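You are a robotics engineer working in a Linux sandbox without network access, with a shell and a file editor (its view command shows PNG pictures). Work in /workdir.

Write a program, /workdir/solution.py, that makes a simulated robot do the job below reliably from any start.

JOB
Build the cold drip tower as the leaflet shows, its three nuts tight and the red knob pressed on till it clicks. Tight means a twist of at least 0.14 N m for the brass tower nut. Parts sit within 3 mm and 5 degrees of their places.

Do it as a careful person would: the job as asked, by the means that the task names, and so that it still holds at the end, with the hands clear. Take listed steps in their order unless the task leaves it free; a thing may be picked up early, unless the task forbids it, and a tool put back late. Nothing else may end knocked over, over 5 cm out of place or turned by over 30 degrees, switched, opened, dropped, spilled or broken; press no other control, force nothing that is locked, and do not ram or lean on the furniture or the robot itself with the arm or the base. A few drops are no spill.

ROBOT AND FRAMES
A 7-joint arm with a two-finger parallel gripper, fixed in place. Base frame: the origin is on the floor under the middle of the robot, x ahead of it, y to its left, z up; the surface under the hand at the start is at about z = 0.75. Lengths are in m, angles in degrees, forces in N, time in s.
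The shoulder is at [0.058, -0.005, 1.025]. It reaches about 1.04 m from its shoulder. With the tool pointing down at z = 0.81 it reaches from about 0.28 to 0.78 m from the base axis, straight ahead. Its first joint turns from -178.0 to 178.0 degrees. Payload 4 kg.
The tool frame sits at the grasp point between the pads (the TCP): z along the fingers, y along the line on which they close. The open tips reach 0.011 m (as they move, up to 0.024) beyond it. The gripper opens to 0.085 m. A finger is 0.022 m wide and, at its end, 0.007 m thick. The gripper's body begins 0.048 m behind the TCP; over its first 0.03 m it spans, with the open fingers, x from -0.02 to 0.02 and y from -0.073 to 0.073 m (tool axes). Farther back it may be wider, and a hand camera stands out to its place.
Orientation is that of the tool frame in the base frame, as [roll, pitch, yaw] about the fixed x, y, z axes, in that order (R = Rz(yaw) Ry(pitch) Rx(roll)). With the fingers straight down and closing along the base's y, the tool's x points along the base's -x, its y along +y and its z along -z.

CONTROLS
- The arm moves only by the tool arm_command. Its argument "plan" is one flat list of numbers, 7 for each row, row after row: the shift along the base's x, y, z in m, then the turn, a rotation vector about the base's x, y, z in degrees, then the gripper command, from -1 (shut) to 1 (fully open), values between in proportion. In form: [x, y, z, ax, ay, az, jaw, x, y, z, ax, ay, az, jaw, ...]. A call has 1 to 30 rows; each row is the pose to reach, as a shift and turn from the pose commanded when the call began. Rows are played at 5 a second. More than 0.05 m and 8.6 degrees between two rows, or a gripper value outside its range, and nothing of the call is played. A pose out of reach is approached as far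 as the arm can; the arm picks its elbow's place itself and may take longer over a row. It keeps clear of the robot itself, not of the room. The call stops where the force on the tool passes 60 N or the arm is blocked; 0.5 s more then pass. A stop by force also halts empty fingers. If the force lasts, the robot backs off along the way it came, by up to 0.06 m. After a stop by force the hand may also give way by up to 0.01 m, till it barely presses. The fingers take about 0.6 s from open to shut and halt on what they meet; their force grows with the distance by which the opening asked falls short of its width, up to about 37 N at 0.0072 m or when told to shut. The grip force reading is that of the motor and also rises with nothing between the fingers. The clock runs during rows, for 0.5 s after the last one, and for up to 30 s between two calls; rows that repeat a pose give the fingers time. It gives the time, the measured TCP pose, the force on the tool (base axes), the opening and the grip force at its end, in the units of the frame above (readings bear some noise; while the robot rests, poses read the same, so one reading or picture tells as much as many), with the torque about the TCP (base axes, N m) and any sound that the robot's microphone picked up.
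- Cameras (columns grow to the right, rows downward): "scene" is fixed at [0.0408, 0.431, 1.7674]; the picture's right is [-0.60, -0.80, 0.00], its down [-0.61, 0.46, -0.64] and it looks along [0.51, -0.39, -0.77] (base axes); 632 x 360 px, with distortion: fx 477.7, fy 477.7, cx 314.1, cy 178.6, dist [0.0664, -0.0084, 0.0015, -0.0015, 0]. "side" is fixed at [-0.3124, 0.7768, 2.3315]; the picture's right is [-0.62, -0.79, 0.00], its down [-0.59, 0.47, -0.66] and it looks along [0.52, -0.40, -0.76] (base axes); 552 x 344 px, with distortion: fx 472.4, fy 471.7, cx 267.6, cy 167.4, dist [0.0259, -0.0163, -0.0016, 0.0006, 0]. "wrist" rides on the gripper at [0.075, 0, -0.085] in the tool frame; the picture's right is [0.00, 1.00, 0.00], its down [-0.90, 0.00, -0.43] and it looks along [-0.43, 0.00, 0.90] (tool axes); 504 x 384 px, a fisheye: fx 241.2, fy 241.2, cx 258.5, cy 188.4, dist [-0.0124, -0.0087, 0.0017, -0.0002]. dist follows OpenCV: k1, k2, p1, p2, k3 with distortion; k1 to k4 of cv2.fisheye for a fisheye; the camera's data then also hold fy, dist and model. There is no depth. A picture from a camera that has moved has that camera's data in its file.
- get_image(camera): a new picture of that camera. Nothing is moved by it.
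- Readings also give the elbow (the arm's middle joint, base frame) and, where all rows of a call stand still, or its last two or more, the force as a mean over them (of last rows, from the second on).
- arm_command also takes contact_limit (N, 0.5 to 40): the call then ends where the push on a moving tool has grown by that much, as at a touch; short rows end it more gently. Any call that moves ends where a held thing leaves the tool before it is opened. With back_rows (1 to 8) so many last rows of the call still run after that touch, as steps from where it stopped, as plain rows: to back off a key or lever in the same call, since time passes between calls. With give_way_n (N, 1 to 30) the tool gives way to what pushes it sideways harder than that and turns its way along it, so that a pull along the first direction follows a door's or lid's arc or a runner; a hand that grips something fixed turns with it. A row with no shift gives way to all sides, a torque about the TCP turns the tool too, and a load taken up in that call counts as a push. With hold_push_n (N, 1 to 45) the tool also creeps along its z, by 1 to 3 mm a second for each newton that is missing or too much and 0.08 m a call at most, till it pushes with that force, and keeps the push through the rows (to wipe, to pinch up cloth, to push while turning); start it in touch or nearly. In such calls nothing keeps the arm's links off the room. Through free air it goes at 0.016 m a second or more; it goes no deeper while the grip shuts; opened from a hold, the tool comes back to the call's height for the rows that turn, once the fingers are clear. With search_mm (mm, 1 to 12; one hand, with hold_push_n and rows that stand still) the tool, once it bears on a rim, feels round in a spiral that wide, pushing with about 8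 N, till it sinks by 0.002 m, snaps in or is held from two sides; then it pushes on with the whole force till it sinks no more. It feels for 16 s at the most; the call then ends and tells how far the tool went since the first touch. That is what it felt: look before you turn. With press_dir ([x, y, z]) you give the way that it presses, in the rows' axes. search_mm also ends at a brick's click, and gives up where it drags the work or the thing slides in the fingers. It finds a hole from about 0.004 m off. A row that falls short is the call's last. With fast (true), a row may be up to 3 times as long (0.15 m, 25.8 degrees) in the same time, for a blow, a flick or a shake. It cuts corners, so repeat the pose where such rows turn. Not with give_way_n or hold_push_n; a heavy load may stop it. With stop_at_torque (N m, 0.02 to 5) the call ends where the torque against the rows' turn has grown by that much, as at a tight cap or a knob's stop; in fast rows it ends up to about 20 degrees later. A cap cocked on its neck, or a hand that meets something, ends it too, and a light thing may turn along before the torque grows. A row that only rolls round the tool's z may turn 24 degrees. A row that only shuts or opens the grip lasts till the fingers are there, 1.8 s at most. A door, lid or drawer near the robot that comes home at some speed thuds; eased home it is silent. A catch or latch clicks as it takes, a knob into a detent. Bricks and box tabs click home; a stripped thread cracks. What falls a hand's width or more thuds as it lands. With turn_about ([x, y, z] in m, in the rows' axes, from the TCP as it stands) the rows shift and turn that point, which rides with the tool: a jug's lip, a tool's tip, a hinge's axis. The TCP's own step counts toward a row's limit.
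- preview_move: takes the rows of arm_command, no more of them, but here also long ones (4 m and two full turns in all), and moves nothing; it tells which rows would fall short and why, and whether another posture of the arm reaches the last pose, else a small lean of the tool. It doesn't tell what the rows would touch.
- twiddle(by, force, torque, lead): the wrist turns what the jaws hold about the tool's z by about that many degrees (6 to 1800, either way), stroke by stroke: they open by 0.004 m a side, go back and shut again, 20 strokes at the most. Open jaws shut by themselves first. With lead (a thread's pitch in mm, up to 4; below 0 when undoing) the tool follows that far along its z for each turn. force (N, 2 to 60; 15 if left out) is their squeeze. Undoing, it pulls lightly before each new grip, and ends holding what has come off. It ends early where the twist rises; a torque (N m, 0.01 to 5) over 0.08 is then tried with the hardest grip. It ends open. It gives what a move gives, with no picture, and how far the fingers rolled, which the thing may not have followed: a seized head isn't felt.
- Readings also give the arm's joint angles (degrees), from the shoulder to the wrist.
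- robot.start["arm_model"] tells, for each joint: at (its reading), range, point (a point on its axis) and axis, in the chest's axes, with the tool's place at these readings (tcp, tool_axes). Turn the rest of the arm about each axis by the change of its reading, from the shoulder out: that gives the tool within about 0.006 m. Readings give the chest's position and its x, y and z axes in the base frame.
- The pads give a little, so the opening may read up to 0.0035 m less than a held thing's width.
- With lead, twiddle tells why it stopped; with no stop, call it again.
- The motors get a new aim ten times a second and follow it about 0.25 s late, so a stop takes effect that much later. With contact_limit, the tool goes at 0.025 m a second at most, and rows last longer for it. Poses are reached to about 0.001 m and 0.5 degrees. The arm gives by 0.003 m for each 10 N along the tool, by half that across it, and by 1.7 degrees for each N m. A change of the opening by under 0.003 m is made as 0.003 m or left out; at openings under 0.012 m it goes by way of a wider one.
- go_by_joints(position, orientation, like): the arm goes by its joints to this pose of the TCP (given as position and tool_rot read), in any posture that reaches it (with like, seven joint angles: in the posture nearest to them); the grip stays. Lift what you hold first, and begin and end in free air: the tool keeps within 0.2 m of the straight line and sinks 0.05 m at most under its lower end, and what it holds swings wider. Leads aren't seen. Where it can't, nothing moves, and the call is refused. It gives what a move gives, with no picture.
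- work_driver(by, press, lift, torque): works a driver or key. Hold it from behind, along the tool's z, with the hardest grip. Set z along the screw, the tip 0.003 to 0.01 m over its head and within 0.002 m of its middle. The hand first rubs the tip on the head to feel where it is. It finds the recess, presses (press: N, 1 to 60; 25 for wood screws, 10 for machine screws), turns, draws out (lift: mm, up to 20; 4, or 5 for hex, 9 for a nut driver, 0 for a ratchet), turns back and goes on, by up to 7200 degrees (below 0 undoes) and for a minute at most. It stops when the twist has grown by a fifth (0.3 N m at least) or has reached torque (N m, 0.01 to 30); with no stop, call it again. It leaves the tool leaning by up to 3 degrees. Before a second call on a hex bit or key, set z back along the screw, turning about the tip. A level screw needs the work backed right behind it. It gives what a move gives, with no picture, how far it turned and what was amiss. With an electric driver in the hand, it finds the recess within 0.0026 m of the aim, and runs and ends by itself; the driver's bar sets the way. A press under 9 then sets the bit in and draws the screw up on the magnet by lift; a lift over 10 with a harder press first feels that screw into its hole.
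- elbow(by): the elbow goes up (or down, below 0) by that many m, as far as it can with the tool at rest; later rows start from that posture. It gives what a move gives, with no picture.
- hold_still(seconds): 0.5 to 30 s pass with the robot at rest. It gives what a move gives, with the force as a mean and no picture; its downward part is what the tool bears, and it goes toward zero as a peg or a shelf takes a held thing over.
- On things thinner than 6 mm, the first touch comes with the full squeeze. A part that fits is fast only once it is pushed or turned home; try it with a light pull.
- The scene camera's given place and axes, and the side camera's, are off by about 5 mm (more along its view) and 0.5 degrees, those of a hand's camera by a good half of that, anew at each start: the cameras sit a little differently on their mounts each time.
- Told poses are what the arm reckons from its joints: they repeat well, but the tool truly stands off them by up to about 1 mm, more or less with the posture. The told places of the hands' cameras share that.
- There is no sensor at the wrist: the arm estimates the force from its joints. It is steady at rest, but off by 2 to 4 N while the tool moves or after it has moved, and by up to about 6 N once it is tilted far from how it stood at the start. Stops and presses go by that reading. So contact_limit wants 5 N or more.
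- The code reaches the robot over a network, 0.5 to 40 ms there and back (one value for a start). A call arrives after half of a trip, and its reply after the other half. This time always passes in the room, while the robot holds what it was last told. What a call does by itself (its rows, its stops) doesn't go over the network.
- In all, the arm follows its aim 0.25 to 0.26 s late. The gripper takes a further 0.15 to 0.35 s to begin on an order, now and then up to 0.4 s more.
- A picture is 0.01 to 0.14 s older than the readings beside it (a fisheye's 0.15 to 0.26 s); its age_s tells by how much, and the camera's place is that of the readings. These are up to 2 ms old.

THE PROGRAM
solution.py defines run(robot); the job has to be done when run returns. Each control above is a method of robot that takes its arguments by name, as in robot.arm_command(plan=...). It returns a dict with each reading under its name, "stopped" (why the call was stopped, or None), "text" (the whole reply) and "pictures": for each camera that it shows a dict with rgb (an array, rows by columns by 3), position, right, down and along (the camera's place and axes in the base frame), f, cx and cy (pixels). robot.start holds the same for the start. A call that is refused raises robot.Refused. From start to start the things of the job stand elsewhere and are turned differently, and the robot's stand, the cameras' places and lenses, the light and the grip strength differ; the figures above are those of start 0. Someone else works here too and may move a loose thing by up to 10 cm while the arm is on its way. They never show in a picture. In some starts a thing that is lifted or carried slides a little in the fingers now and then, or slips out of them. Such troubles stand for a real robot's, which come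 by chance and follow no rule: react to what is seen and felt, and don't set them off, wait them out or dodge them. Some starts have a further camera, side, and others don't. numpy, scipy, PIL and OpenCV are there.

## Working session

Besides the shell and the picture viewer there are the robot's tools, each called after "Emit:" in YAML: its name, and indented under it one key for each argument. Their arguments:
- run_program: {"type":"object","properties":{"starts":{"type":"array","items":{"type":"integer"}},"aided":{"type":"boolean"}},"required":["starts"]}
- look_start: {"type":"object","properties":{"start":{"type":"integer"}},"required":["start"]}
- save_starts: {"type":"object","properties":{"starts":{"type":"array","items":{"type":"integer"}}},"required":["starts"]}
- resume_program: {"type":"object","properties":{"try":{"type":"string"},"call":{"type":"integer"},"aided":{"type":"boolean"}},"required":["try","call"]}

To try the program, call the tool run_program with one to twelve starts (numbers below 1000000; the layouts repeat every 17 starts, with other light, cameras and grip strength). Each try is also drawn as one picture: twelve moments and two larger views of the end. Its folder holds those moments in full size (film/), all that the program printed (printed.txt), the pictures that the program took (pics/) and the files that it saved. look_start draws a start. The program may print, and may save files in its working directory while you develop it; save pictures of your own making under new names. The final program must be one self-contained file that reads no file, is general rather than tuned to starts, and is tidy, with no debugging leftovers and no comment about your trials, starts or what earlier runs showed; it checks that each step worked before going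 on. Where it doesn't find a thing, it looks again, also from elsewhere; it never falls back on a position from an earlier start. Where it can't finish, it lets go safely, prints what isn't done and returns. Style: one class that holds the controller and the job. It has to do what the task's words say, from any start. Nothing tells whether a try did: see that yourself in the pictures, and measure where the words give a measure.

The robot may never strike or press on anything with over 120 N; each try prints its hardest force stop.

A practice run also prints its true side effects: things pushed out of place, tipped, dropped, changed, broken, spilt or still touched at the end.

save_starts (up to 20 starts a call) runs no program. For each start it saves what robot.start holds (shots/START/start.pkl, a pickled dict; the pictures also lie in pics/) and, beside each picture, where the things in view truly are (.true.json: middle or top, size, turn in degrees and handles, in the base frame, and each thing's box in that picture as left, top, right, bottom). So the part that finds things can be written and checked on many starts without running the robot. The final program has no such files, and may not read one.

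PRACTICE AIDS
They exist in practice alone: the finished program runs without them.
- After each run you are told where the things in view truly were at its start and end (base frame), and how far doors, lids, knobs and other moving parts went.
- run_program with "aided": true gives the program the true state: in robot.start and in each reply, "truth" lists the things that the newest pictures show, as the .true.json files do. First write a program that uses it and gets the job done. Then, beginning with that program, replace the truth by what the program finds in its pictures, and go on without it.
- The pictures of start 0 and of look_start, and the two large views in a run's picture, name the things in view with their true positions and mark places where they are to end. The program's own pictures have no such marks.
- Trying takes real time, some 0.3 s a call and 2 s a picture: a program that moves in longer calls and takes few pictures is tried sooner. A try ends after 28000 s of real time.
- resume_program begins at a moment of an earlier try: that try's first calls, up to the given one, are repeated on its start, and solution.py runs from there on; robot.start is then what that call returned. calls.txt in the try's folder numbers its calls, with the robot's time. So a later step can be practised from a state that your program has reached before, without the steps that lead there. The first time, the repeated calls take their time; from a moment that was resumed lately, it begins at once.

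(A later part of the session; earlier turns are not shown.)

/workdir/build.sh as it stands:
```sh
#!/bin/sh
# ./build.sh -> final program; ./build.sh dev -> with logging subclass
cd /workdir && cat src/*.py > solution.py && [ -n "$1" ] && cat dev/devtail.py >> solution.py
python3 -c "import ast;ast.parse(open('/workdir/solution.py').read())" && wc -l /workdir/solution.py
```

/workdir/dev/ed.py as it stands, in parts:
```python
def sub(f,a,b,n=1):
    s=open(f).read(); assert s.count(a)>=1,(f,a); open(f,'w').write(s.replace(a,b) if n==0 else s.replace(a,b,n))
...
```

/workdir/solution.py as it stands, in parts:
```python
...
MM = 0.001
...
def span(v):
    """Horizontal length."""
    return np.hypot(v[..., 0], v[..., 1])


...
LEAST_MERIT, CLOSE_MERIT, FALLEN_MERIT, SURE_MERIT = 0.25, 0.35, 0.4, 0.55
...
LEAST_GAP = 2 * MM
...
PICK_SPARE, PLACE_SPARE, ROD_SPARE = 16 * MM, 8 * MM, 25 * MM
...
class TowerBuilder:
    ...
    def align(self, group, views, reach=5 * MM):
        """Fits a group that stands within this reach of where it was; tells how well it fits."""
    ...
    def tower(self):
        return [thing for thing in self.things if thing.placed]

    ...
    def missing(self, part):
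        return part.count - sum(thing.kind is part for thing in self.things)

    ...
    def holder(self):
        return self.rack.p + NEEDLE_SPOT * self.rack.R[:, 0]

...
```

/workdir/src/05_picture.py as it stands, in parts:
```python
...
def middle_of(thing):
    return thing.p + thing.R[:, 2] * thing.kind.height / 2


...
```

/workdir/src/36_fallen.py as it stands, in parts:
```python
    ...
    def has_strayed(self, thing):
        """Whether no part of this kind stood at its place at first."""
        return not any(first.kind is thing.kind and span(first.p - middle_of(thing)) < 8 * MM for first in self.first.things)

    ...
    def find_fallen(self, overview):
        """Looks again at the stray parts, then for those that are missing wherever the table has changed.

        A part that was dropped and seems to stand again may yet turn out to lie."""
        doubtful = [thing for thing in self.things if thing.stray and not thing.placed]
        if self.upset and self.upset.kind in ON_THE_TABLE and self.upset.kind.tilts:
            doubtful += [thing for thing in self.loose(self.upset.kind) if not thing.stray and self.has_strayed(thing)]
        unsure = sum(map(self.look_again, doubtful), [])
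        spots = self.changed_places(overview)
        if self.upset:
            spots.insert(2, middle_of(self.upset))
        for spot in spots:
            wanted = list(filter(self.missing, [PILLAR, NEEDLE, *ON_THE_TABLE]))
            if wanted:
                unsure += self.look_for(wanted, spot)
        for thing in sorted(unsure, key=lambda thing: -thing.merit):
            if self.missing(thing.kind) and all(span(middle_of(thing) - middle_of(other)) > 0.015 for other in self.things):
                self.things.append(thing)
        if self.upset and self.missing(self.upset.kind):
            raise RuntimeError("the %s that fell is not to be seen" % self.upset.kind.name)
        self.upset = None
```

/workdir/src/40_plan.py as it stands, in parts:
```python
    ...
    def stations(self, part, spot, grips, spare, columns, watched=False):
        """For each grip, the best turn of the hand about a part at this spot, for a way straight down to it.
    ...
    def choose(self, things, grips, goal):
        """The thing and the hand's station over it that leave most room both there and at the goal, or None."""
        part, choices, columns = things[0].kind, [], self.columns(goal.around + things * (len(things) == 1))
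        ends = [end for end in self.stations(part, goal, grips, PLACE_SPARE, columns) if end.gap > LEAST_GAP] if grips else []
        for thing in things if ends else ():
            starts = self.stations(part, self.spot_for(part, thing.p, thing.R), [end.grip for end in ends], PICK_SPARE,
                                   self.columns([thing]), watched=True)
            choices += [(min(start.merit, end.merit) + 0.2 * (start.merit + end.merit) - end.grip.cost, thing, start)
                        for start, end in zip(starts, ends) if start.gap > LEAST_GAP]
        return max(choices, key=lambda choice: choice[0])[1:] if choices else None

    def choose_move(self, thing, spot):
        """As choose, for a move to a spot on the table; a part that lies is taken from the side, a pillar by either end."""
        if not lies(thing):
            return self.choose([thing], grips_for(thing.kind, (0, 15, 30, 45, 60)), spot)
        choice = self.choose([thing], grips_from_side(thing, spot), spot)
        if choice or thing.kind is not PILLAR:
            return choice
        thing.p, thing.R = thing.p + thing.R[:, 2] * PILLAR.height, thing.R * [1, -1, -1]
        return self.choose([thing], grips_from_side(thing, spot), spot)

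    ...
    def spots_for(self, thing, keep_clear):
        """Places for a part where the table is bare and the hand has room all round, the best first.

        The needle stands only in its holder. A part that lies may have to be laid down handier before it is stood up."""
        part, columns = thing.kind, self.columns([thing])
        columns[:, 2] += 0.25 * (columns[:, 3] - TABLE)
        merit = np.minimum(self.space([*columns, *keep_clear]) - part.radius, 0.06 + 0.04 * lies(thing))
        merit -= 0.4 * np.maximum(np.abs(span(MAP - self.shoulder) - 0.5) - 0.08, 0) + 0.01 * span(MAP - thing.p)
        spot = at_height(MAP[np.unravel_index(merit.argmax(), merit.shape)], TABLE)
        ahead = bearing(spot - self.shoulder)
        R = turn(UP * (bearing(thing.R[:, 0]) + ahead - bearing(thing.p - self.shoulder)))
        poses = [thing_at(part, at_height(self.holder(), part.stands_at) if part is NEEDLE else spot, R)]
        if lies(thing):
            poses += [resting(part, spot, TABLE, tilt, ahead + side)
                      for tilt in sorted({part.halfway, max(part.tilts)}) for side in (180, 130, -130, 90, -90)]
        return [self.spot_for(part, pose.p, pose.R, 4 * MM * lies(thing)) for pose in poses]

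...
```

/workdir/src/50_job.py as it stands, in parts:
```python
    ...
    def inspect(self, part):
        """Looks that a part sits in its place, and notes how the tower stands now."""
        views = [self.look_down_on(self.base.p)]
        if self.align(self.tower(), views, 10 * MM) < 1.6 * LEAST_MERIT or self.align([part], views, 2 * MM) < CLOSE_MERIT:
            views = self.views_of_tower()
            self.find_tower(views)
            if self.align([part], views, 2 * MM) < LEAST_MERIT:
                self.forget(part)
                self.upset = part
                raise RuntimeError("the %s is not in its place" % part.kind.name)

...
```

```bash
cd /workdir && cat > /tmp/fix.py <<'EOF'
import sys; sys.path.insert(0,'dev')
from ed import *
f='src/05_picture.py'
s=open(f).read()
s='''
def axes_of(picture):
    return Rotation.from_matrix(np.array([picture[key] for key in ("right", "down", "along")]).T).as_matrix()


'''+s.lstrip('\n')
open(f,'w').write(s)
f='src/36_fallen.py'
sub(f,"return not any(first.kind is thing.kind and span(first.p - middle_of(thing)) < 8 * MM for first in self.first.things)",
 "return all(span(first.p - middle_of(thing)) > 8 * MM for first in self.first.things if first.kind is thing.kind)")
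sub(f,"""            if self.missing(thing.kind) and all(span(middle_of(thing) - middle_of(other)) > 0.015 for other in self.things):
""","""            apart = all(span(middle_of(thing) - middle_of(other)) > 0.015 for other in self.things)
            if apart and self.missing(thing.kind):
""")
s=open(f).read(); open(f,'w').write('\n'+s.lstrip('\n'))
f='src/40_plan.py'
sub(f,"""        ends = [end for end in self.stations(part, goal, grips, PLACE_SPARE, columns) if end.gap > LEAST_GAP] if grips else []
""","""        ends = self.stations(part, goal, grips, PLACE_SPARE, columns) if grips else []
        ends = [end for end in ends if end.gap > LEAST_GAP]
""")
sub(f,'"""As choose, for a move to a spot on the table; a part that lies is taken from the side, a pillar by either end."""',
 '"""As choose, for a move to a spot; a part that lies is taken from the side, a pillar by either end."""')
sub(f,'The needle stands only in its holder. A part that lies may have to be laid down handier before it is stood up.',
 'The needle stands only in its holder. A part that lies may have to be laid handier before it is stood up.')
f='src/50_job.py'
sub(f,"""        if self.align(self.tower(), views, 10 * MM) < 1.6 * LEAST_MERIT or self.align([part], views, 2 * MM) < CLOSE_MERIT:
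""","""        tower_shows = self.align(self.tower(), views, 10 * MM) >= 1.6 * LEAST_MERIT
        if not tower_shows or self.align([part], views, 2 * MM) < CLOSE_MERIT:
""")
EOF
python3 /tmp/fix.py; ./build.sh; awk 'length > 120 {print FILENAME": "FNR": "length}' solution.py; python3 - <<'EOF'
import re
L=open('/workdir/solution.py').read().split('\n')
for i,l in enumerate(L):
    if re.match(r'(def|class) ',l) and not (L[i-1]=='' and L[i-2]=='' and L[i-3]!=''): print('top',i+1,l)
    if re.match(r'    (def |# ---|@)',l) and not ((L[i-1]=='' and L[i-2]!='') or L[i-1].startswith('    @')): print('in',i+1,l)
EOF
python3 -m pyflakes solution.py 2>&1 | head; python3 -m pycodestyle --max-line-length=120 solution.py 2>&1 | head
```

```text
1730 /workdir/solution.py
top 473 class TowerBuilder:
python3.13: No module named pyflakes
python3.13: No module named pycodestyle
```

```bash
cd /workdir && cat dev/devtail.py; cat dev/t50.py; cat dev/rec.py
```

```text
import pickle, time, traceback
FULL = False
LAY = []; FLIP = True
STRESS = 0
DROPS, MORE = ['nut'], 3
np.set_printoptions(suppress=True, linewidth=200, precision=1)
NAMES = {'tower base': BASE, 'wooden pillar': PILLAR, 'ring shelf': SHELF, 'banded carafe': CARAFE, 'carafe funnel': FUNNEL, 'amber grounds glass': AMBER,
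         'steel filter': FILTER, 'spreader dish': DISH, 'blue water glass': BLUE, 'valve needle': NEEDLE, 'wooden lid': LID}


class Spy:
    def __init__(s, robot): s.r = robot; s.start = robot.start; s.Refused = robot.Refused; s.last = None; s.n = 0
    def __getattr__(s, name):
        def call(**k):
            s.last = getattr(s.r, name)(**k); s.n += 1; return s.last
        return call


class Dev(TowerBuilder):
    def __init__(s, robot):
        super().__init__(Spy(robot)); s.file = open('log.pks', 'wb'); s.out = open('dev.txt', 'w'); s.looks = 0; s.tag = ''; s.t0 = time.time(); s.truth = []; s.known = set(robot.start);  s.rng = np.random.default_rng(int(abs(robot.start['position'][0]) * 1e4))
        s.drops = list(DROPS) + list(s.rng.choice(['shelf', 'shelf', 'pillar', 'filter', 'dish', 'lid', 'knob', 'funnel', 'needle', 'carafe', 'amber glass', 'blue glass'], MORE, replace=False))
    def say(s, *a): print("%4.0f" % s.now["clock"], *[str(x).replace("the force on the tool changed by as much as was asked; the commanded pose now lies on the row's line, as far along as the tool got", "TOUCH") for x in a], file=s.out, flush=True)
    def take(s, reply):
        super().take(reply)
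        extra = [l for l in reply['text'].split('\n') if l.split(':')[0] not in s.known and not l.startswith(("joints allow", "strokes", "mean force"))]
        extra = [l for l in extra if not l.startswith('stops so far')]
        if 'heard' in reply['text']: extra.append(repr(reply.get('heard')))
        if extra: s.say('      >', ' | '.join(extra).replace('; the commanded pose is now the measured one', '')[:260], 'foot' if s.held else 'tcp', (s.held.p if s.held else s.p) * 1e3, 'F', s.force, 'w%.1f' % (s.width * 1e3))
    def state(s):
        return [(t.kind.name, t.p.copy(), t.R.copy(), t.placed, t is s.held) for t in s.things]
    def look(s):
        v = super().look(); r = s.robot.last; s.truth = r.get('truth') or []; s.looks += 1
        pickle.dump(dict(n=s.looks, tag=s.tag, q=s.now['joint angles'], position=s.now['position'], tool_rot=s.now['tool_rot'], opening=s.now['opening'], pic=r['pictures']['wrist'],
                         truth=s.truth, things=s.state(), mount=s.mount.copy(), grip=s.grip and (s.grip.p, s.grip.R), traced=s.traced, clock=s.now['clock']), s.file); s.file.flush()
        s.view = v; return v
    def true(s, t):
        c = [x for x in s.truth if NAMES.get(x['name']) is t.kind]
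        if not c: return ''
        mid = t.p + t.R @ ([.0155, 0, .006] if t.kind is SHELF else [0, 0, t.kind.height / 2])
        x = min(c, key=lambda x: np.linalg.norm(x['centre'] - mid)); e = x['centre'] - mid
        if t.kind is SHELF: e = x['centre'] - .0155 * level(x['yaw'] + 90.) - t.p - t.R[:, 2] * .006
        return 'TRUE-EST %s tilt %s%s' % (e * 1e3, x['tilt'], ' yaw %.1f' % wrap(x['yaw'] + 90 - bearing(t.R[:, 0]), 120) if t.kind.three_armed else '')
    def align(s, group, views, reach=5 * MM):
        p, R = group[0].p, group[0].R; a = super().align(group, views, reach); t = group[0]
        s.say('   #%d confirm' % s.looks, t.kind.name, len(group), 'agree %.2f' % a, 'moved', (t.p - p)[:2] * 1e3, '%.1f' % turn_between(R, t.R)[2], s.true(t)); return a
    def bear_down(s, **k):
        p = s.p; super().bear_down(**k); s.say('      BEAR', 'search' if k else '', (s.p - p) * 1e3, 'foot %.1f' % (s.held.p[2] * 1e3), 'F', s.force)
    def find_in_hand(s, view):
        t = s.held; p, R = t.p, t.R; a = s.agreement([t], [view])[0]; super().find_in_hand(view)
        s.say('      in hand agree %.2f>%.2f' % (a, s.agreement([t], [view])[0]), 'moved', (t.p - p) * 1e3, 'turn(tool)', turn_between(R, t.R) @ s.R, 'w%.1f' % (s.width * 1e3), s.true(t))
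    def survey(s):
        s.tag = 'survey'; s.say('SURVEY from #%d' % (s.looks + 1))
        try: super().survey()
        except RuntimeError as e: s.say('MISHAP in survey', e); raise
        s.say('   mount', np.round(s.mount * [1e3, 1e3, 1e3, 10, 10, 10], 1), 'base %.3f' % span(s.base.p - s.shoulder), ' '.join('%s %.2f' % (t.kind.name[:4], t.merit) for t in s.things if not t.placed and t is not s.rack))
    def pick(s, thing, station):
        s.tag = 'pick'; s.say('PICK', thing.kind.name, thing.p[:2] * 1e3, 'lean %.0f gap %.1f' % (np.degrees(np.arctan2(station.R[2, 0], -station.R[2, 2])), station.gap * 1e3), np.degrees(station.q).round(), 'real %.0f call %d' % (time.time() - s.t0, s.robot.n))
        super().pick(thing, station); s.tag = 'held'; s.say('      gripped', s.true(thing.home and Record(kind=thing.kind, p=thing.home.p, R=thing.R)), 'traced', len(s.traced), 'grip-plan', (s.grip.p - station.grip.p) * 1e3)
        s.tag = 'lifted'; v = s.look(); s.tag = 'held'; s.say('      #%d lifted agree %.2f' % (s.looks, s.agreement([thing], [v])[0]), s.true(thing))
    def inspect(s, part):
        s.tag = 'inspect'; super().inspect(part)
    def descend(s, goal, lowest):
        super().descend(goal, lowest)
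        if not s.now['stopped']: s.say('      down to', (s.held.p - goal.p) * 1e3)
    def draw_out(s, goal):
        ok = super().draw_out(goal); s.say('   NOTE draw_out', ok); return ok
    def sight_tower(s, view, support):
        p = support.p; super().sight_tower(view, support)
        s.say('   #%d sight agree %.2f' % (s.looks, s.agreement(s.tower(), [view])[0]), support.kind.name, 'agree %.2f' % s.agreement([support], [view])[0], 'moved', (support.p - p)[:2] * 1e3, 'off base', (support.p - s.base.p)[:2] * 1e3, s.true(support))
    def hop(s, goal):
        s.say('      HOP from', (s.held.p - goal.p) * 1e3); ok = super().hop(goal); s.say('      HOP', ok, (s.held.p - goal.p) * 1e3); return ok
    def find_fallen(s, overview):
        s.tag = 'fallen'; d = s.upset; s.say('   FALLEN', d and (d.kind.name, (d.p * 1e3).round()), 'from #%d' % (s.looks + 1))
        raw = lambda x: np.uint8(np.clip(np.exp(x) - 12, 0, 255).round())
        pickle.dump(dict(n=s.looks, overview=raw(overview), first=raw(s.first.overview), bare=np.packbits(s.first.bare), before=[raw(x) for x in s.before], top=np.packbits(s.top), shape=s.top.shape, things=s.state(), stray=[t.stray for t in s.things],
                         dropped=d and (d.kind.name, d.p, d.R), scene={k: v for k, v in s.robot.start['pictures']['scene'].items() if k != 'rgb'}, mount=s.mount, first_things=[(t.kind.name, t.p, t.R) for t in s.first.things], firsts=len(s.first.views)), open('fallen%d.pkl' % s.looks, 'wb'))
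        super().find_fallen(overview)
    def changed_places(s, overview):
        c = super().changed_places(overview); s.say('      changed', *[x[:2] * 1e3 for x in c]); return c
    def readings(s, part, spot, views):
        t0 = time.process_time(); r = list(super().readings(part, spot, views))
        s.say('      readings', part.name, '%.0fs' % (time.process_time() - t0), *['| %.2f t%.0f h%.0f %s' % (t.merit, tilt_of(t), bearing(t.R[:, 2]), (middle_of(t) * 1e3).round()) for t in r]); return r
    def look_for(s, parts, spot):
        s.say('   LOOKFOR', [p.name for p in parts], spot[:2] * 1e3, 'from #%d' % (s.looks + 1)); n = len(s.things); u = super().look_for(parts, spot); t = (s.things + u)[-1]
        if len(s.things + u) > n: s.say('   FALLEN found', t.kind.name, 'merit %.2f' % t.merit, 'yaw %.0f' % bearing(t.R[:, 2]), middle_of(t) * 1e3, 'tilt %.1f' % tilt_of(t), s.true(t))
        return u
    def restage(s, thing, keep_clear=()):
        s.say('   NOTE restage', thing.kind.name, 'tilt %.0f' % tilt_of(thing)); ok = super().restage(thing, keep_clear); s.say('   NOTE restaged', ok, 'tilt %.0f' % tilt_of(thing), thing.p * 1e3); return ok
    def follow(s, route, spheres, columns):
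        if s.held and s.held.kind.name in s.drops:
            s.drops.remove(s.held.kind.name); path = s.filled_in(route, 0.01); k = max(int(len(path) * s.rng.uniform(0.05, 0.6)), 12)
            super().follow(list(path[:k]), spheres, columns); s.say('DROP', s.held.kind.name, s.held.p * 1e3)
            s.set_jaws(s.width + 0.012); s.rest(); s.set_jaws(0); raise RuntimeError('dropped on purpose')
        super().follow(route, spheres, columns)
    def line_up(s, goal, height, *a):
        if STRESS and goal.support is not None and not hasattr(goal, 'err'):
            goal.err = STRESS * MM * level(s.rng.uniform(0, 360)); goal.p = goal.p + goal.err; s.say('      stress', goal.err @ s.R * 1e3)
        super().line_up(goal, height, *a)
    def tighten(s):
        if FULL: super().tighten(); s.say('   NUT', s.now['stopped'], s.now['fingers rolled'], s.faults)
    def sink(s, goal):
        ok = super().sink(goal); s.say('   sink', ok, 'off', (s.held.p - goal.p) * 1e3, 'F', s.force); return ok
    def let_go(s, goal):
        s.tag = 'after'; goal.p = goal.p - getattr(goal, 'err', 0); return super().let_go(goal)
    def drag(s, haul, station):
        s.tag = 'drag'; s.say('DRAG', haul.shift * 1e3, 'gap %.1f' % (station.gap * 1e3), 'off %.0f' % wrap(bearing(station.R[:, 1]) - bearing(haul.shift), 180), np.degrees(station.q).round()); super().drag(haul, station)
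    def go_by_joints(s, q):
        q0 = s.q; ok = super().go_by_joints(q); s.say('      by joints', ok, np.degrees(q - q0).round()); return ok
    def next_job(s):
        try: super().next_job()
        except RuntimeError as e: s.say('MISHAP', e); raise
    def free_hand(s):
        try: super().free_hand()
        except RuntimeError as e: s.say('MISHAP in recovery', e); raise


def lay(d):
    """drop parts from carrying height over the table, recover them"""
    d.survey()
    for part in LAY:
        failures, dropped = 0, False
        while failures < 4:
            try:
                if failures: d.free_hand(); d.survey()
                if not dropped:
                    things = [t for t in d.loose(part) if not lies(t)]
                    if not things: break
                    t = things[d.rng.integers(len(things))]
                    if FLIP:
                        for _ in range(40):
                            s0 = d.spots_for(t, [(*(d.base.p + d.rng.normal(0, .25, 3))[:2], .08, 0) for _ in range(5)])[0]
                            r = resting(part, s0.p, TABLE, 115, d.rng.uniform(0, 360)); spot = d.spot_for(part, r.p, r.R, 4 * MM)
                            part.holds, keep = np.array([part.height + k * MM for k in (-3, -1, 1)]), part.holds
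                            choice = d.choose([t], grips_from_side(t, spot), spot); part.holds = keep
                            if choice: break
                        if not choice: d.say('NOTE cannot take', part.name); break
                        d.pick(*choice); dropped = True; d.carry(spot); d.sink(spot); d.say('DROP', part.name, d.held.p * 1e3, 'tilt %.0f' % tilt_of(d.held))
                        th = d.let_go(spot); d.forget(th); d.upset = th; raise RuntimeError('dropped on purpose')
                    for _ in range(20):
                        spot = d.spots_for(t, [(*(d.base.p + d.rng.normal(0, .25, 3))[:2], .08, 0) for _ in range(5)])[0]
                        choice = d.choose_move(t, spot)
                        if choice: break
                    if not choice: d.say('NOTE cannot take', part.name); break
                    d.pick(*choice); dropped = True; d.shift(UP * d.rng.uniform(0.04, 0.12))
                    d.travel(d.stations(part, place(spot.p, spot.R, 0.13), [d.grip], PLACE_SPARE, d.columns())[0].q)
                    d.shift(np.zeros(3), d.R @ [d.rng.uniform(-25, 25), -d.rng.uniform(25, 55), 0]); d.say('DROP', part.name, d.held.p * 1e3, 'tilt %.0f' % tilt_of(d.held))
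                    d.set_jaws(d.width + 0.012); d.rest(); d.set_jaws(0); raise RuntimeError('dropped on purpose')
                d.stand_up(part)
                d.say('NOTE recovered', part.name, [round(tilt_of(t)) for t in d.loose(part)]); break
            except RuntimeError as e:
                d.say('MISHAP', e); failures += 1
        else:
            d.upset = None; d.give_up()


def run(robot):
    d = Dev(robot)
    try: lay(d) if LAY else d.work()
    except Exception: d.say(traceback.format_exc()); print(traceback.format_exc()[-600:])
    d.say('END real %.0f' % (time.time() - d.t0))
exec(open('/workdir/dev/v.py').read())
log=P('031_start1'); last=log[max(log)]
b,v=at(last); views=[see(b,l) for l in log.values()]
b.things=[t for t in b.things]
print([(t.kind.name) for t in b.things])
b.base=[t for t in b.things if t.kind is BASE][0]
b.things+= [t for t in truth(last['truth']) if t.kind not in (BASE,PILLAR)]
b.find_rack(views); b.things.append(b.rack); b.map_table(views); b.first=Record(views=views,things=list(b.things),bare=b.bare&b.top); b.surveys=1
for part in (NUT,FILTER,KNOB,SHELF,PILLAR,NEEDLE,CARAFE):
    for tilt in (0,*part.tilts):
        t=resting(part,np.array([.35,-.62,TABLE]),TABLE,tilt,40.); b.things.append(t); t0=time.time()
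        for k,spot in enumerate(b.spots_for(t,())):
            c=b.choose_move(t,spot)
            if c: break
        print(part.name,tilt,k,c and (c[1].gap*1e3,np.degrees(c[1].q).round(),c[1].grip.p*1e3),'%.1fs'%(time.time()-t0)); b.forget(t)
t0=time.time()
for t in b.readings(NUT,np.array([.35,-.62,TABLE]),b.nearest(views,np.array([.35,-.62,TABLE]),3)): print(t.merit,tilt_of(t))
print(time.time()-t0)
import sys,re
seen=[]; 
for run in sys.argv[1:]:
    print('==',run); out=[]; pend=[]
    for l in open('/workdir/runs/%s/dev.txt'%run):
        if not re.search('DROP|FALLEN|MISHAP|NOTE|PICK|LOOKFOR|readings|END|Error|HOP T|HOP F|NUT',l) or 'on purpose' in l or 'MISHAP in survey' in l: continue
        t,l=l.strip().split(None,1); l=re.sub(r' gap.*|; the commanded.*| h-?\d+ \[[^]]*\]|readings |\d+s |array|merit |yaw -?\d+ ','',l); l=re.sub(r'(\d\d)\.\d*',r'\1',l); l=re.sub(r'\s+',' ',l).replace('[ ','[').replace('from #','#').replace(' | ',' ')
        if l.startswith('LOOKFOR'): out+=pend; pend=[l.replace("'",'')]; continue
        if pend and re.match(r'[a-z ]+ -?\d',l): pend.append(l[:70]); continue
        if l.startswith('FALLEN found'):
            m=re.search(r'found ([a-z ]+) \S+ \[([^]]*)\] tilt (\d+)',l); key=(m[1],m[3],[float(x) for x in m[2].split()[:2]])
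            if any(k[:2]==key[:2] and abs(k[2][0]-key[2][0])+abs(k[2][1]-key[2][1])<5 for k in seen): pend=[]; continue
            seen.append(key); l=l.replace('FALLEN found','=>')
        out+=pend; pend=[]
        out.append(('\n'+t+' ' if l[:4] in('DROP','PICK','END ') or l.startswith('FALLEN') else '')+l[:110])
    print(' | '.join(out+pend).replace('| \n','\n'))
```

```bash
cd /workdir && python3 - <<'EOF'
s=open('src/20_arm.py').read(); open('src/20_arm.py','w').write('\n'+s.lstrip('\n'))
s=open('src/10_parts.py').read(); open('src/10_parts.py','w').write(s.rstrip('\n')+'\n\n')
EOF
./build.sh; sed -n 466,476p solution.py; sed -n 108,116p solution.py; time python3 dev/t50.py 2>&1 | tail -25
```

```text
1729 /workdir/solution.py
        height = max(part.grip_height, 3 * MM - part.grip_depth * R[2, 2] + 0.011 * abs(R[2, 0]))
        p = spot + UP * height - R @ [offset, 0, tip_reach(part.width) - part.grip_depth]
        grips.append(Record(p=p, R=R, cost=(cost + 0.5 * rank) * MM + 0.2 * abs(offset)))
    return grips


class TowerBuilder:
    """The controller of arm and camera, and the job."""

    def __init__(self, robot):
        self.robot = robot
        [(0, 0, z, 38.5) for z in range(-122, -240, -16)],
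        [(0, 0, z, 48) for z in range(-250, -340, -22)]])
    return np.vstack([finger, finger * [1, -1, 1, 1], body]) * MM


def axes_of(picture):
    return Rotation.from_matrix(np.array([picture[key] for key in ("right", "down", "along")]).T).as_matrix()


['base', 'pillar', 'pillar', 'pillar', 'pillar', 'pillar', 'pillar']
nut 0 0 (np.float64(12.0), array([-65.,  64.,  -0.,  39.,   0.,  76.,   0.]), array([ 0.  ,  0.  , 28.37])) 0.3s
nut 51 0 (np.float64(12.0), array([-58.,  59.,  -0.,  54.,  17.,  63.,  87.]), array([-10.51,   0.  ,  25.73])) 1.0s
nut 90 0 (np.float64(9.541181847453117), array([-53.,  67.,  -0.,  39.,  26.,  79.,  88.]), array([-19.19,   0.  ,  19.95])) 0.4s
nut 180 1 (np.float64(12.0), array([-85.,  70.,   0.,  43., -45.,  80., -66.]), array([-18.07,   0.  , -13.07])) 0.2s
filter 0 0 (np.float64(12.0), array([-65.,  63.,   0.,  36.,  -0.,  82.,   0.]), array([ 0.  ,  0.  , 68.14])) 0.2s
filter 105 1 (np.float64(12.0), array([-63.,  63.,  -0.,  42.,   0.,  75., 103.]), array([-19.91,   0.  ,  42.66])) 0.4s
knob 0 0 (np.float64(12.0), array([-65.,  64.,  -0.,  40.,   0.,  76.,   0.]), array([ 0.  ,  0.  , 28.45])) 0.3s
knob 90 0 (np.float64(9.70318354666233), array([-53.,  67.,  -0.,  39.,  26.,  79.,  88.]), array([-20.16,   0.  ,  19.4 ])) 0.4s
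knob 180 1 (np.float64(12.0), array([-85.,  70.,   0.,  43., -45.,  80., -66.]), array([-17.92,   0.  , -13.92])) 0.2s
shelf 0 0 (np.float64(12.0), array([-68.,  67.,  -0.,  35.,   0.,  79.,  18.]), array([17.  , 29.44, 27.92])) 0.2s
pillar 0 0 (np.float64(12.0), array([-65.,  47.,  -0.,  64.,   0.,  54.,   0.]), array([-2.85,  0.  , 98.64])) 0.2s
pillar 90 0 (np.float64(12.0), array([-62.,  62.,  -0.,  42.,   5.,  74., 101.]), array([-19.68,   0.  ,  56.72])) 0.4s
needle 0 0 None 0.1s
needle 92 1 (np.float64(12.0), array([-65.,  64.,  -0.,  40.,   0.,  76., 105.]), array([-22.39,   0.  ,  54.22])) 0.7s
carafe 0 0 (np.float64(12.0), array([-65.,  63.,   0.,  36.,  -0.,  82.,   0.]), array([ 0.  ,  0.  , 54.58])) 0.2s
carafe 90 0 (np.float64(12.0), array([-53.,  65.,  -0.,  38.,  26.,  81.,  89.]), array([-5.97,  0.  , 42.78])) 0.7s
-0.09071996480321654 0.0
-0.10687490753793427 50.99999999999999
0.16308081691444265 180.0
0.5350551605224609
real	0m8.387s
user	0m7.966s
sys	0m0.313s
```

```bash
cd /workdir && mkdir -p old/src_037 && cp src/*.py old/src_037/ && sed -i "s/^DROPS, MORE = .*/DROPS, MORE = ['needle'], 1/" dev/devtail.py && ./build.sh dev && ls runs | tail -5
```

```text
1892 /workdir/solution.py
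036_start14
036_start2
036_start3
036_start5
036_start8
```

Emit:
run_program:
  starts: [69,70,71]
  aided: true

```text
start 69: the program ran to its end; ended at 1385 s after 1026 calls; force stops 0; side effects: none; picture: runs/037_start69/film.png
truly, at the start (base frame, m): tower base middle [0.412, -0.451, 0.877], turned -137.0 degrees; wooden pillar middle [0.508, -0.149, 0.81], turned -154.0 degrees; wooden pillar middle [0.531, -0.195, 0.81], turned -154.0 degrees; wooden pillar middle [0.463, -0.17, 0.81], turned -154.0 degrees; ring shelf middle [0.648, -0.103, 0.756], turned 121.0 degrees; wooden pillar middle [0.486, -0.217, 0.81], turned -154.0 degrees; wooden pillar middle [0.418, -0.192, 0.81], turned -154.0 degrees; wooden pillar middle [0.441, -0.239, 0.81], turned -154.0 degrees; ring shelf middle [0.751, -0.413, 0.756], turned 118.0 degrees; banded carafe middle [0.591, -0.329, 0.785], turned -173.0 degrees; carafe funnel middle [0.103, -0.537, 0.758], turned 0.0 degrees; amber grounds glass middle [0.197, -0.344, 0.781], turned 110.0 degrees; steel filter middle [0.184, -0.805, 0.777], turned 146.0 degrees; spreader dish middle [0.236, -0.477, 0.757], turned -180.0 degrees; blue water glass middle [-0.046, -0.575, 0.789], turned -129.0 degrees; valve needle middle [0.386, -0.236, 0.812], turned -154.0 degrees
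truly, at the end (base frame, m): tower base middle [0.412, -0.451, 0.877], turned -137.0 degrees; wooden pillar middle [0.454, -0.497, 0.816], turned 149.0 degrees; wooden pillar middle [0.454, -0.497, 0.928], turned 163.0 degrees; wooden pillar middle [0.351, -0.465, 0.816], turned -104.0 degrees; ring shelf middle [0.416, -0.437, 0.872], turned -17.0 degrees; wooden pillar middle [0.352, -0.465, 0.928], turned 145.0 degrees; wooden pillar middle [0.429, -0.392, 0.816], turned -147.0 degrees; wooden pillar middle [0.43, -0.391, 0.928], turned 154.0 degrees; ring shelf middle [0.397, -0.455, 0.984], turned 104.0 degrees; banded carafe middle [0.411, -0.451, 0.801], turned 110.0 degrees; carafe funnel middle [0.412, -0.452, 0.837], turned -28.0 degrees; amber grounds glass middle [0.41, -0.451, 0.895], turned 139.0 degrees; steel filter middle [0.41, -0.451, 0.895], turned -138.0 degrees; spreader dish middle [0.409, -0.452, 0.93], turned -150.0 degrees; blue water glass middle [0.412, -0.452, 1.009], turned -80.0 degrees; valve needle middle [0.413, -0.451, 1.024], turned 144.0 degrees
Mishap: dropped on purpose
Mishap: dropped on purpose
The tower is built.

start 70: the program ran to its end; ended at 1717 s after 1272 calls; force stops 0; side effects: none; picture: runs/037_start70/film.png
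truly, at the start (base frame, m): tower base middle [0.747, 0.028, 0.877], turned -111.0 degrees; wooden pillar middle [0.487, 0.227, 0.81], turned -75.0 degrees; wooden pillar middle [0.537, 0.24, 0.81], turned -75.0 degrees; wooden pillar middle [0.5, 0.178, 0.81], turned -75.0 degrees; ring shelf middle [0.589, 0.353, 0.756], turned 4.0 degrees; wooden pillar middle [0.55, 0.192, 0.81], turned -75.0 degrees; wooden pillar middle [0.513, 0.13, 0.81], turned -75.0 degrees; wooden pillar middle [0.563, 0.143, 0.81], turned -75.0 degrees; ring shelf middle [0.833, 0.23, 0.756], turned 171.0 degrees; banded carafe middle [0.425, -0.127, 0.785], turned -84.0 degrees; carafe funnel middle [0.567, -0.035, 0.758], turned 65.0 degrees; amber grounds glass middle [0.722, -0.182, 0.781], turned 14.0 degrees; steel filter middle [0.454, -0.377, 0.777], turned -158.0 degrees; spreader dish middle [0.461, -0.461, 0.757], turned 90.0 degrees; blue water glass middle [0.674, -0.452, 0.789], turned -4.0 degrees; valve needle middle [0.55, 0.09, 0.812], turned -75.0 degrees
truly, at the end (base frame, m): tower base middle [0.629, -0.047, 0.877], turned -126.0 degrees; wooden pillar middle [0.68, -0.083, 0.816], turned -23.0 degrees; wooden pillar middle [0.679, -0.083, 0.928], turned -63.0 degrees; wooden pillar middle [0.573, -0.071, 0.816], turned -105.0 degrees; ring shelf middle [0.632, -0.031, 0.872], turned -6.0 degrees; wooden pillar middle [0.636, 0.015, 0.928], turned -52.0 degrees; wooden pillar middle [0.636, 0.015, 0.816], turned -144.0 degrees; wooden pillar middle [0.572, -0.072, 0.928], turned -51.0 degrees; ring shelf middle [0.615, -0.053, 0.984], turned 113.0 degrees; banded carafe middle [0.631, -0.047, 0.801], turned -41.0 degrees; carafe funnel middle [0.632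, -0.046, 0.837], turned 95.0 degrees; amber grounds glass middle [0.631, -0.047, 0.895], turned 37.0 degrees; steel filter middle [0.631, -0.048, 0.895], turned -42.0 degrees; spreader dish middle [0.632, -0.047, 0.93], turned 149.0 degrees; blue water glass middle [0.63, -0.046, 1.009], turned 21.0 degrees; valve needle middle [0.63, -0.046, 1.024], turned -119.0 degrees
Mishap: the amber glass is not where it was seen
Mishap: dropped on purpose
Mishap: stopped in row 5: the held thing left the tool; the commanded pose is now the measured one
Mishap: dropped on purpose
Mishap: stopped in row 2: the held thing left the tool; the commanded pose is now the measured one
The tower is built.

start 71: the program ran to its end; ended at 2026 s after 1408 calls; force stops 0; side effects: drip carafe on the floor; picture: runs/037_start71/film.png
truly, at the start (base frame, m): tower base middle [0.478, -0.418, 0.877], turned -127.0 degrees; wooden pillar middle [0.569, -0.108, 0.81], turned -172.0 degrees; wooden pillar middle [0.576, -0.159, 0.81], turned -172.0 degrees; wooden pillar middle [0.519, -0.114, 0.81], turned -172.0 degrees; ring shelf middle [0.808, -0.222, 0.756], turned -49.0 degrees; wooden pillar middle [0.526, -0.166, 0.81], turned -172.0 degrees; wooden pillar middle [0.47, -0.121, 0.81], turned -172.0 degrees; wooden pillar middle [0.477, -0.173, 0.81], turned -172.0 degrees; ring shelf middle [0.686, -0.351, 0.756], turned 118.0 degrees; banded carafe middle [0.31, -0.245, 0.785], turned 167.0 degrees; carafe funnel middle [0.221, -0.337, 0.758], turned 75.0 degrees; amber grounds glass middle [0.237, -0.584, 0.781], turned 2.0 degrees; steel filter middle [0.322, -0.627, 0.777], turned 22.0 degrees; spreader dish middle [0.155, -0.636, 0.757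], turned -134.0 degrees; blue water glass middle [0.188, -0.818, 0.789], turned 36.0 degrees; valve needle middle [0.426, -0.153, 0.812], turned -172.0 degrees
truly, at the end (base frame, m): tower base middle [0.479, -0.381, 0.877], turned -121.0 degrees; wooden pillar middle [0.569, -0.108, 0.81], turned -172.0 degrees; wooden pillar middle [0.576, -0.159, 0.81], turned -172.0 degrees; wooden pillar middle [0.519, -0.114, 0.81], turned -172.0 degrees; ring shelf middle [0.808, -0.222, 0.756], turned -49.0 degrees; wooden pillar middle [0.526, -0.166, 0.81], turned -172.0 degrees; wooden pillar middle [0.47, -0.121, 0.81], turned -172.0 degrees; wooden pillar middle [0.477, -0.173, 0.81], turned -172.0 degrees; ring shelf middle [0.686, -0.351, 0.756], turned 118.0 degrees; banded carafe middle [0.071, 2.771, 0.031], turned -76.0 degrees; carafe funnel middle [0.225, -0.339, 0.758], turned 63.0 degrees; amber grounds glass middle [0.237, -0.584, 0.781], turned 2.0 degrees; steel filter middle [0.322, -0.627, 0.777], turned 22.0 degrees; spreader dish middle [0.155, -0.636, 0.757], turned -134.0 degrees; blue water glass middle [0.188, -0.818, 0.789], turned 36.0 degrees; valve needle middle [0.426, -0.153, 0.812], turned -172.0 degrees
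Mishap: dropped on purpose
Mishap: the carafe that fell is not to be seen
Mishap: the carafe that fell is not to be seen
Mishap: the carafe that fell is not to be seen
Mishap: the carafe that fell is not to be seen
Mishap: the carafe that fell is not to be seen
Mishap: the carafe that fell is not to be seen
Mishap: the carafe that fell is not to be seen
Mishap: the carafe that fell is not to be seen
Not done: the carafe is not in; the funnel is not in; the pillar is not in; the pillar is not in; the pillar is not in; the shelf is not in; the amber glass is not in; the filter is not in; the dish is not in; the pillar is not in; the pillar is not in; the pillar is not in; the shelf is not in; the nut is not in; the nut is not in; the nut is not in; the blue glass is not in; the needle is not in; the lid is not in; the knob is not in
```

```bash
cd /workdir && ls runs | tail -4 && python3 dev/rec.py 037_start69 037_start70 037_start71 | cut -c1-420 | grep -v "^[0-9]* PICK [a-z ]* \[[^]]*\] lean -\?[0-9]* *$"
```

```text
036_start8
037_start69
037_start70
037_start71
== 037_start69

432 PICK amber glass [197 -344] lean 0 | NOTE draw_out True | NOTE restage filter tilt 0 
535 PICK filter [184 -804] lean 30 | NOTE restaged True tilt 0 [142 -574 750 ] 
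964 DROP needle [395 -260 1097 ] 
1020 FALLEN ('needle', ([396, -261, 1096])) #146 | LOOKFOR [needle] [446 -320] #146 | needle -0.03 t0 0.58 t92 | => needle 0.58 [477 -318 755] tilt 92 TRUE-EST [-1.1 2.2 0.6] tilt 93 | NOTE restage needle tilt 92 
1068 DROP needle [419 -320 853] 
1130 FALLEN ('needle', ([419, -320, 854])) #166 | LOOKFOR [needle] [408 -222] #166 | needle 0.09 t0 0.12 t11 -0.30 t0 0.12 t10 0.37 t92 | LOOKFOR [needle] [358 -214] #169 | needle 0.12 t0 -0.08 t6 0.17 t92 -0.17 t0 -0.21 t23 0.10 t92 | LOOKFOR [needle] [467 -310] #172 | needle -0.10 t0 0.60 t92 | => needle 0.60 [485 -318 755] tilt 92 TRUE-EST [-1.3 1.9 0.6] tilt 93 | NOTE restage needle tilt 92 
1221 PICK needle [435 -325 ] lean -6 | NOTE restaged True tilt 0 [387 -235 762 ] 
1384 END real 1677
== 037_start70
NOTE restage funnel tilt 0 
79 PICK funnel [567 -35] lean 0 | NOTE restaged True tilt 0 [534 -281 750 ] 
518 PICK amber glass [722 -182] lean 0 | MISHAP the amber glass is not where it was seen 
579 FALLEN None #79 
614 DROP amber glass [658 -164 879] 
679 FALLEN ('amber glass', ([659, -164, 879])) #96 
1008 PICK nut [592 -195] lean 0 | MISHAP stopped in row 5: the held thing left the tool 
1084 FALLEN ('nut', ([590, -196, 927])) #162 
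1226 DROP needle [549 89 972] 
1282 FALLEN ('needle', ([549, 89, 973])) #197 
1282 PICK needle [549 89] lean 8 | MISHAP stopped in row 2: the held thing left the tool 
1373 FALLEN ('needle', ([550, 89, 817])) #214 | LOOKFOR [needle] [466 140] #214 | needle -0.11 t0 -0.07 t6 0.06 t92 0.08 t0 0.09 t5 0.36 t92 | LOOKFOR [needle] [472 90] #217 | needle -0.15 t0 -0.21 t4 0.06 t92 -0.17 t0 -0.21 t2 0.36 t92 | LOOKFOR [needle] [549 88] #220 | needle 0.12 t0 0.64 t92 0.55 t93 0.49 t92 0.54 t93 | => needle 0.64 [590 85 755] tilt 92 TRUE-EST [0.6 -0.1 0.6] tilt 93 | NOTE restage needle tilt 
1464 PICK needle [541 77] lean -16 | NOTE restaged True tilt 0 [496 72 762 ] 
1717 END real 1951
== 037_start71

157 DROP carafe [310 -245 975] 
212 FALLEN ('carafe', ([310, -245, 976])) #39 | LOOKFOR [carafe] [949 184] #39 | carafe 0.12 t0 0.13 t90 | LOOKFOR [carafe] [282 -202] #41 | carafe -0.05 t0 -0.07 t90 | LOOKFOR [carafe] [284 -302] #44 | carafe -0.04 t0 -0.13 t11 0.09 t90 0.02 t87 | LOOKFOR [carafe] [310 -244] #47 | carafe -0.01 t0 0.00 t90 -0.03 t92 | LOOKFOR [carafe] [286 -252] #50 | carafe -0.01 t0 -0.06 t9 0.05 t90 0.02 t87 | LOOKFOR [carafe] [206
462 FALLEN ('carafe', ([310, -245, 976])) #72 | LOOKFOR [needle, carafe] [282 -202] #72 | needle -0.33 t0 -0.17 t92 | carafe -0.01 t0 -0.02 t90 | LOOKFOR [needle, carafe] [284 -302] #75 | needle 0.09 t0 -0.15 t92 -0.36 t100 | carafe 0.03 t0 -0.07 t18 0.08 t90 0.01 t107 | LOOKFOR [needle, carafe] [310 -244] #78 | needle -0.34 t0 -0.07 t92 | carafe -0.01 t0 -0.01 t90 -0.07 t89 | LOOKFOR [needle, carafe] [286 -252] #81 
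689 FALLEN ('carafe', ([310, -245, 976])) #104 | LOOKFOR [carafe] [282 -202] #104 | carafe -0.02 t0 -0.08 t90 | LOOKFOR [carafe] [284 -302] #107 | carafe -0.04 t0 -0.10 t9 0.10 t90 0.07 t83 | LOOKFOR [carafe] [310 -244] #110 | carafe -0.01 t0 -0.05 t90 | LOOKFOR [carafe] [286 -252] #113 | carafe -0.00 t0 -0.05 t7 0.04 t90 -0.06 t88 | LOOKFOR [carafe] [206 -306] #116 | carafe 0.07 t0 -0.05 t20 0.16 t90 0.06 t92 | LOOK
916 FALLEN ('carafe', ([310, -245, 976])) #135 | LOOKFOR [carafe] [282 -202] #135 | carafe -0.03 t0 -0.05 t90 | LOOKFOR [carafe] [284 -302] #138 | carafe -0.05 t0 -0.12 t7 0.10 t90 0.01 t110 | LOOKFOR [carafe] [310 -244] #141 | carafe 0.00 t0 -0.03 t90 | LOOKFOR [carafe] [286 -252] #144 | carafe 0.00 t0 -0.07 t7 0.05 t90 0.02 t88 | LOOKFOR [carafe] [206 -306] #147 | carafe 0.06 t0 -0.06 t19 0.14 t90 -0.02 t111 | LOOK
1131 FALLEN ('carafe', ([310, -245, 976])) #167 | LOOKFOR [carafe] [282 -202] #167 | carafe -0.03 t0 -0.07 t90 | LOOKFOR [carafe] [284 -302] #170 | carafe -0.05 t0 -0.15 t15 0.10 t90 0.02 t86 | LOOKFOR [carafe] [310 -244] #173 | carafe -0.02 t0 -0.00 t90 -0.12 t85 | LOOKFOR [carafe] [286 -252] #176 | carafe -0.01 t0 -0.06 t11 0.05 t90 0.01 t88 | LOOKFOR [carafe] [206 -306] #179 | carafe 0.07 t0 -0.06 t20 0.11 t90 0.0
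1372 FALLEN ('carafe', ([310, -245, 976])) #198 | LOOKFOR [carafe] [282 -202] #198 | carafe -0.07 t0 -0.06 t90 | LOOKFOR [carafe] [284 -302] #201 | carafe -0.01 t0 -0.12 t9 0.09 t90 0.06 t82 | LOOKFOR [carafe] [310 -244] #204 | carafe -0.02 t0 0.02 t90 0.02 t96 | LOOKFOR [carafe] [286 -252] #207 | carafe 0.00 t0 -0.06 t16 0.04 t90 0.01 t99 | LOOKFOR [carafe] [206 -306] #210 | carafe 0.07 t0 -0.05 t18 0.12 t90 -0.05 t
1597 FALLEN ('carafe', ([310, -245, 976])) #229 | LOOKFOR [carafe] [949 181] #229 | carafe 0.11 t0 0.16 t90 | LOOKFOR [carafe] [282 -202] #231 | carafe -0.02 t0 -0.06 t90 | LOOKFOR [carafe] [284 -302] #234 | carafe -0.02 t0 -0.10 t12 0.10 t90 -0.01 t79 | LOOKFOR [carafe] [310 -244] #237 | carafe -0.01 t0 -0.01 t90 0.01 t97 | LOOKFOR [carafe] [286 -252] #240 | carafe 0.00 t0 -0.04 t6 0.04 t90 0.01 t87 | LOOKFOR [caraf
1843 FALLEN ('carafe', ([310, -245, 976])) #263 | LOOKFOR [carafe] [282 -202] #263 | carafe -0.02 t0 -0.06 t90 | LOOKFOR [carafe] [284 -302] #266 | carafe -0.02 t0 -0.09 t11 0.10 t90 0.05 t82 | LOOKFOR [carafe] [310 -244] #269 | carafe -0.01 t0 -0.00 t90 -0.10 t87 | LOOKFOR [carafe] [286 -252] #272 | carafe -0.00 t0 -0.05 t12 0.05 t90 0.01 t88 | LOOKFOR [carafe] [206 -306] #275 | carafe 0.07 t0 -0.06 t20 0.13 t90 -0.
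2026 END real 1533
```

```bash
cd /workdir && ./build.sh && grep -c "Dev\|pickle" solution.py; md5sum solution.py; tail -5 solution.py
```

```text
1729 /workdir/solution.py
0
55d11761bd3b08a99c38d271dd30a64f  solution.py
        print("Not done: " + "; ".join(self.faults) if self.faults else "The tower is built.")


def run(robot):
    TowerBuilder(robot).work()
```

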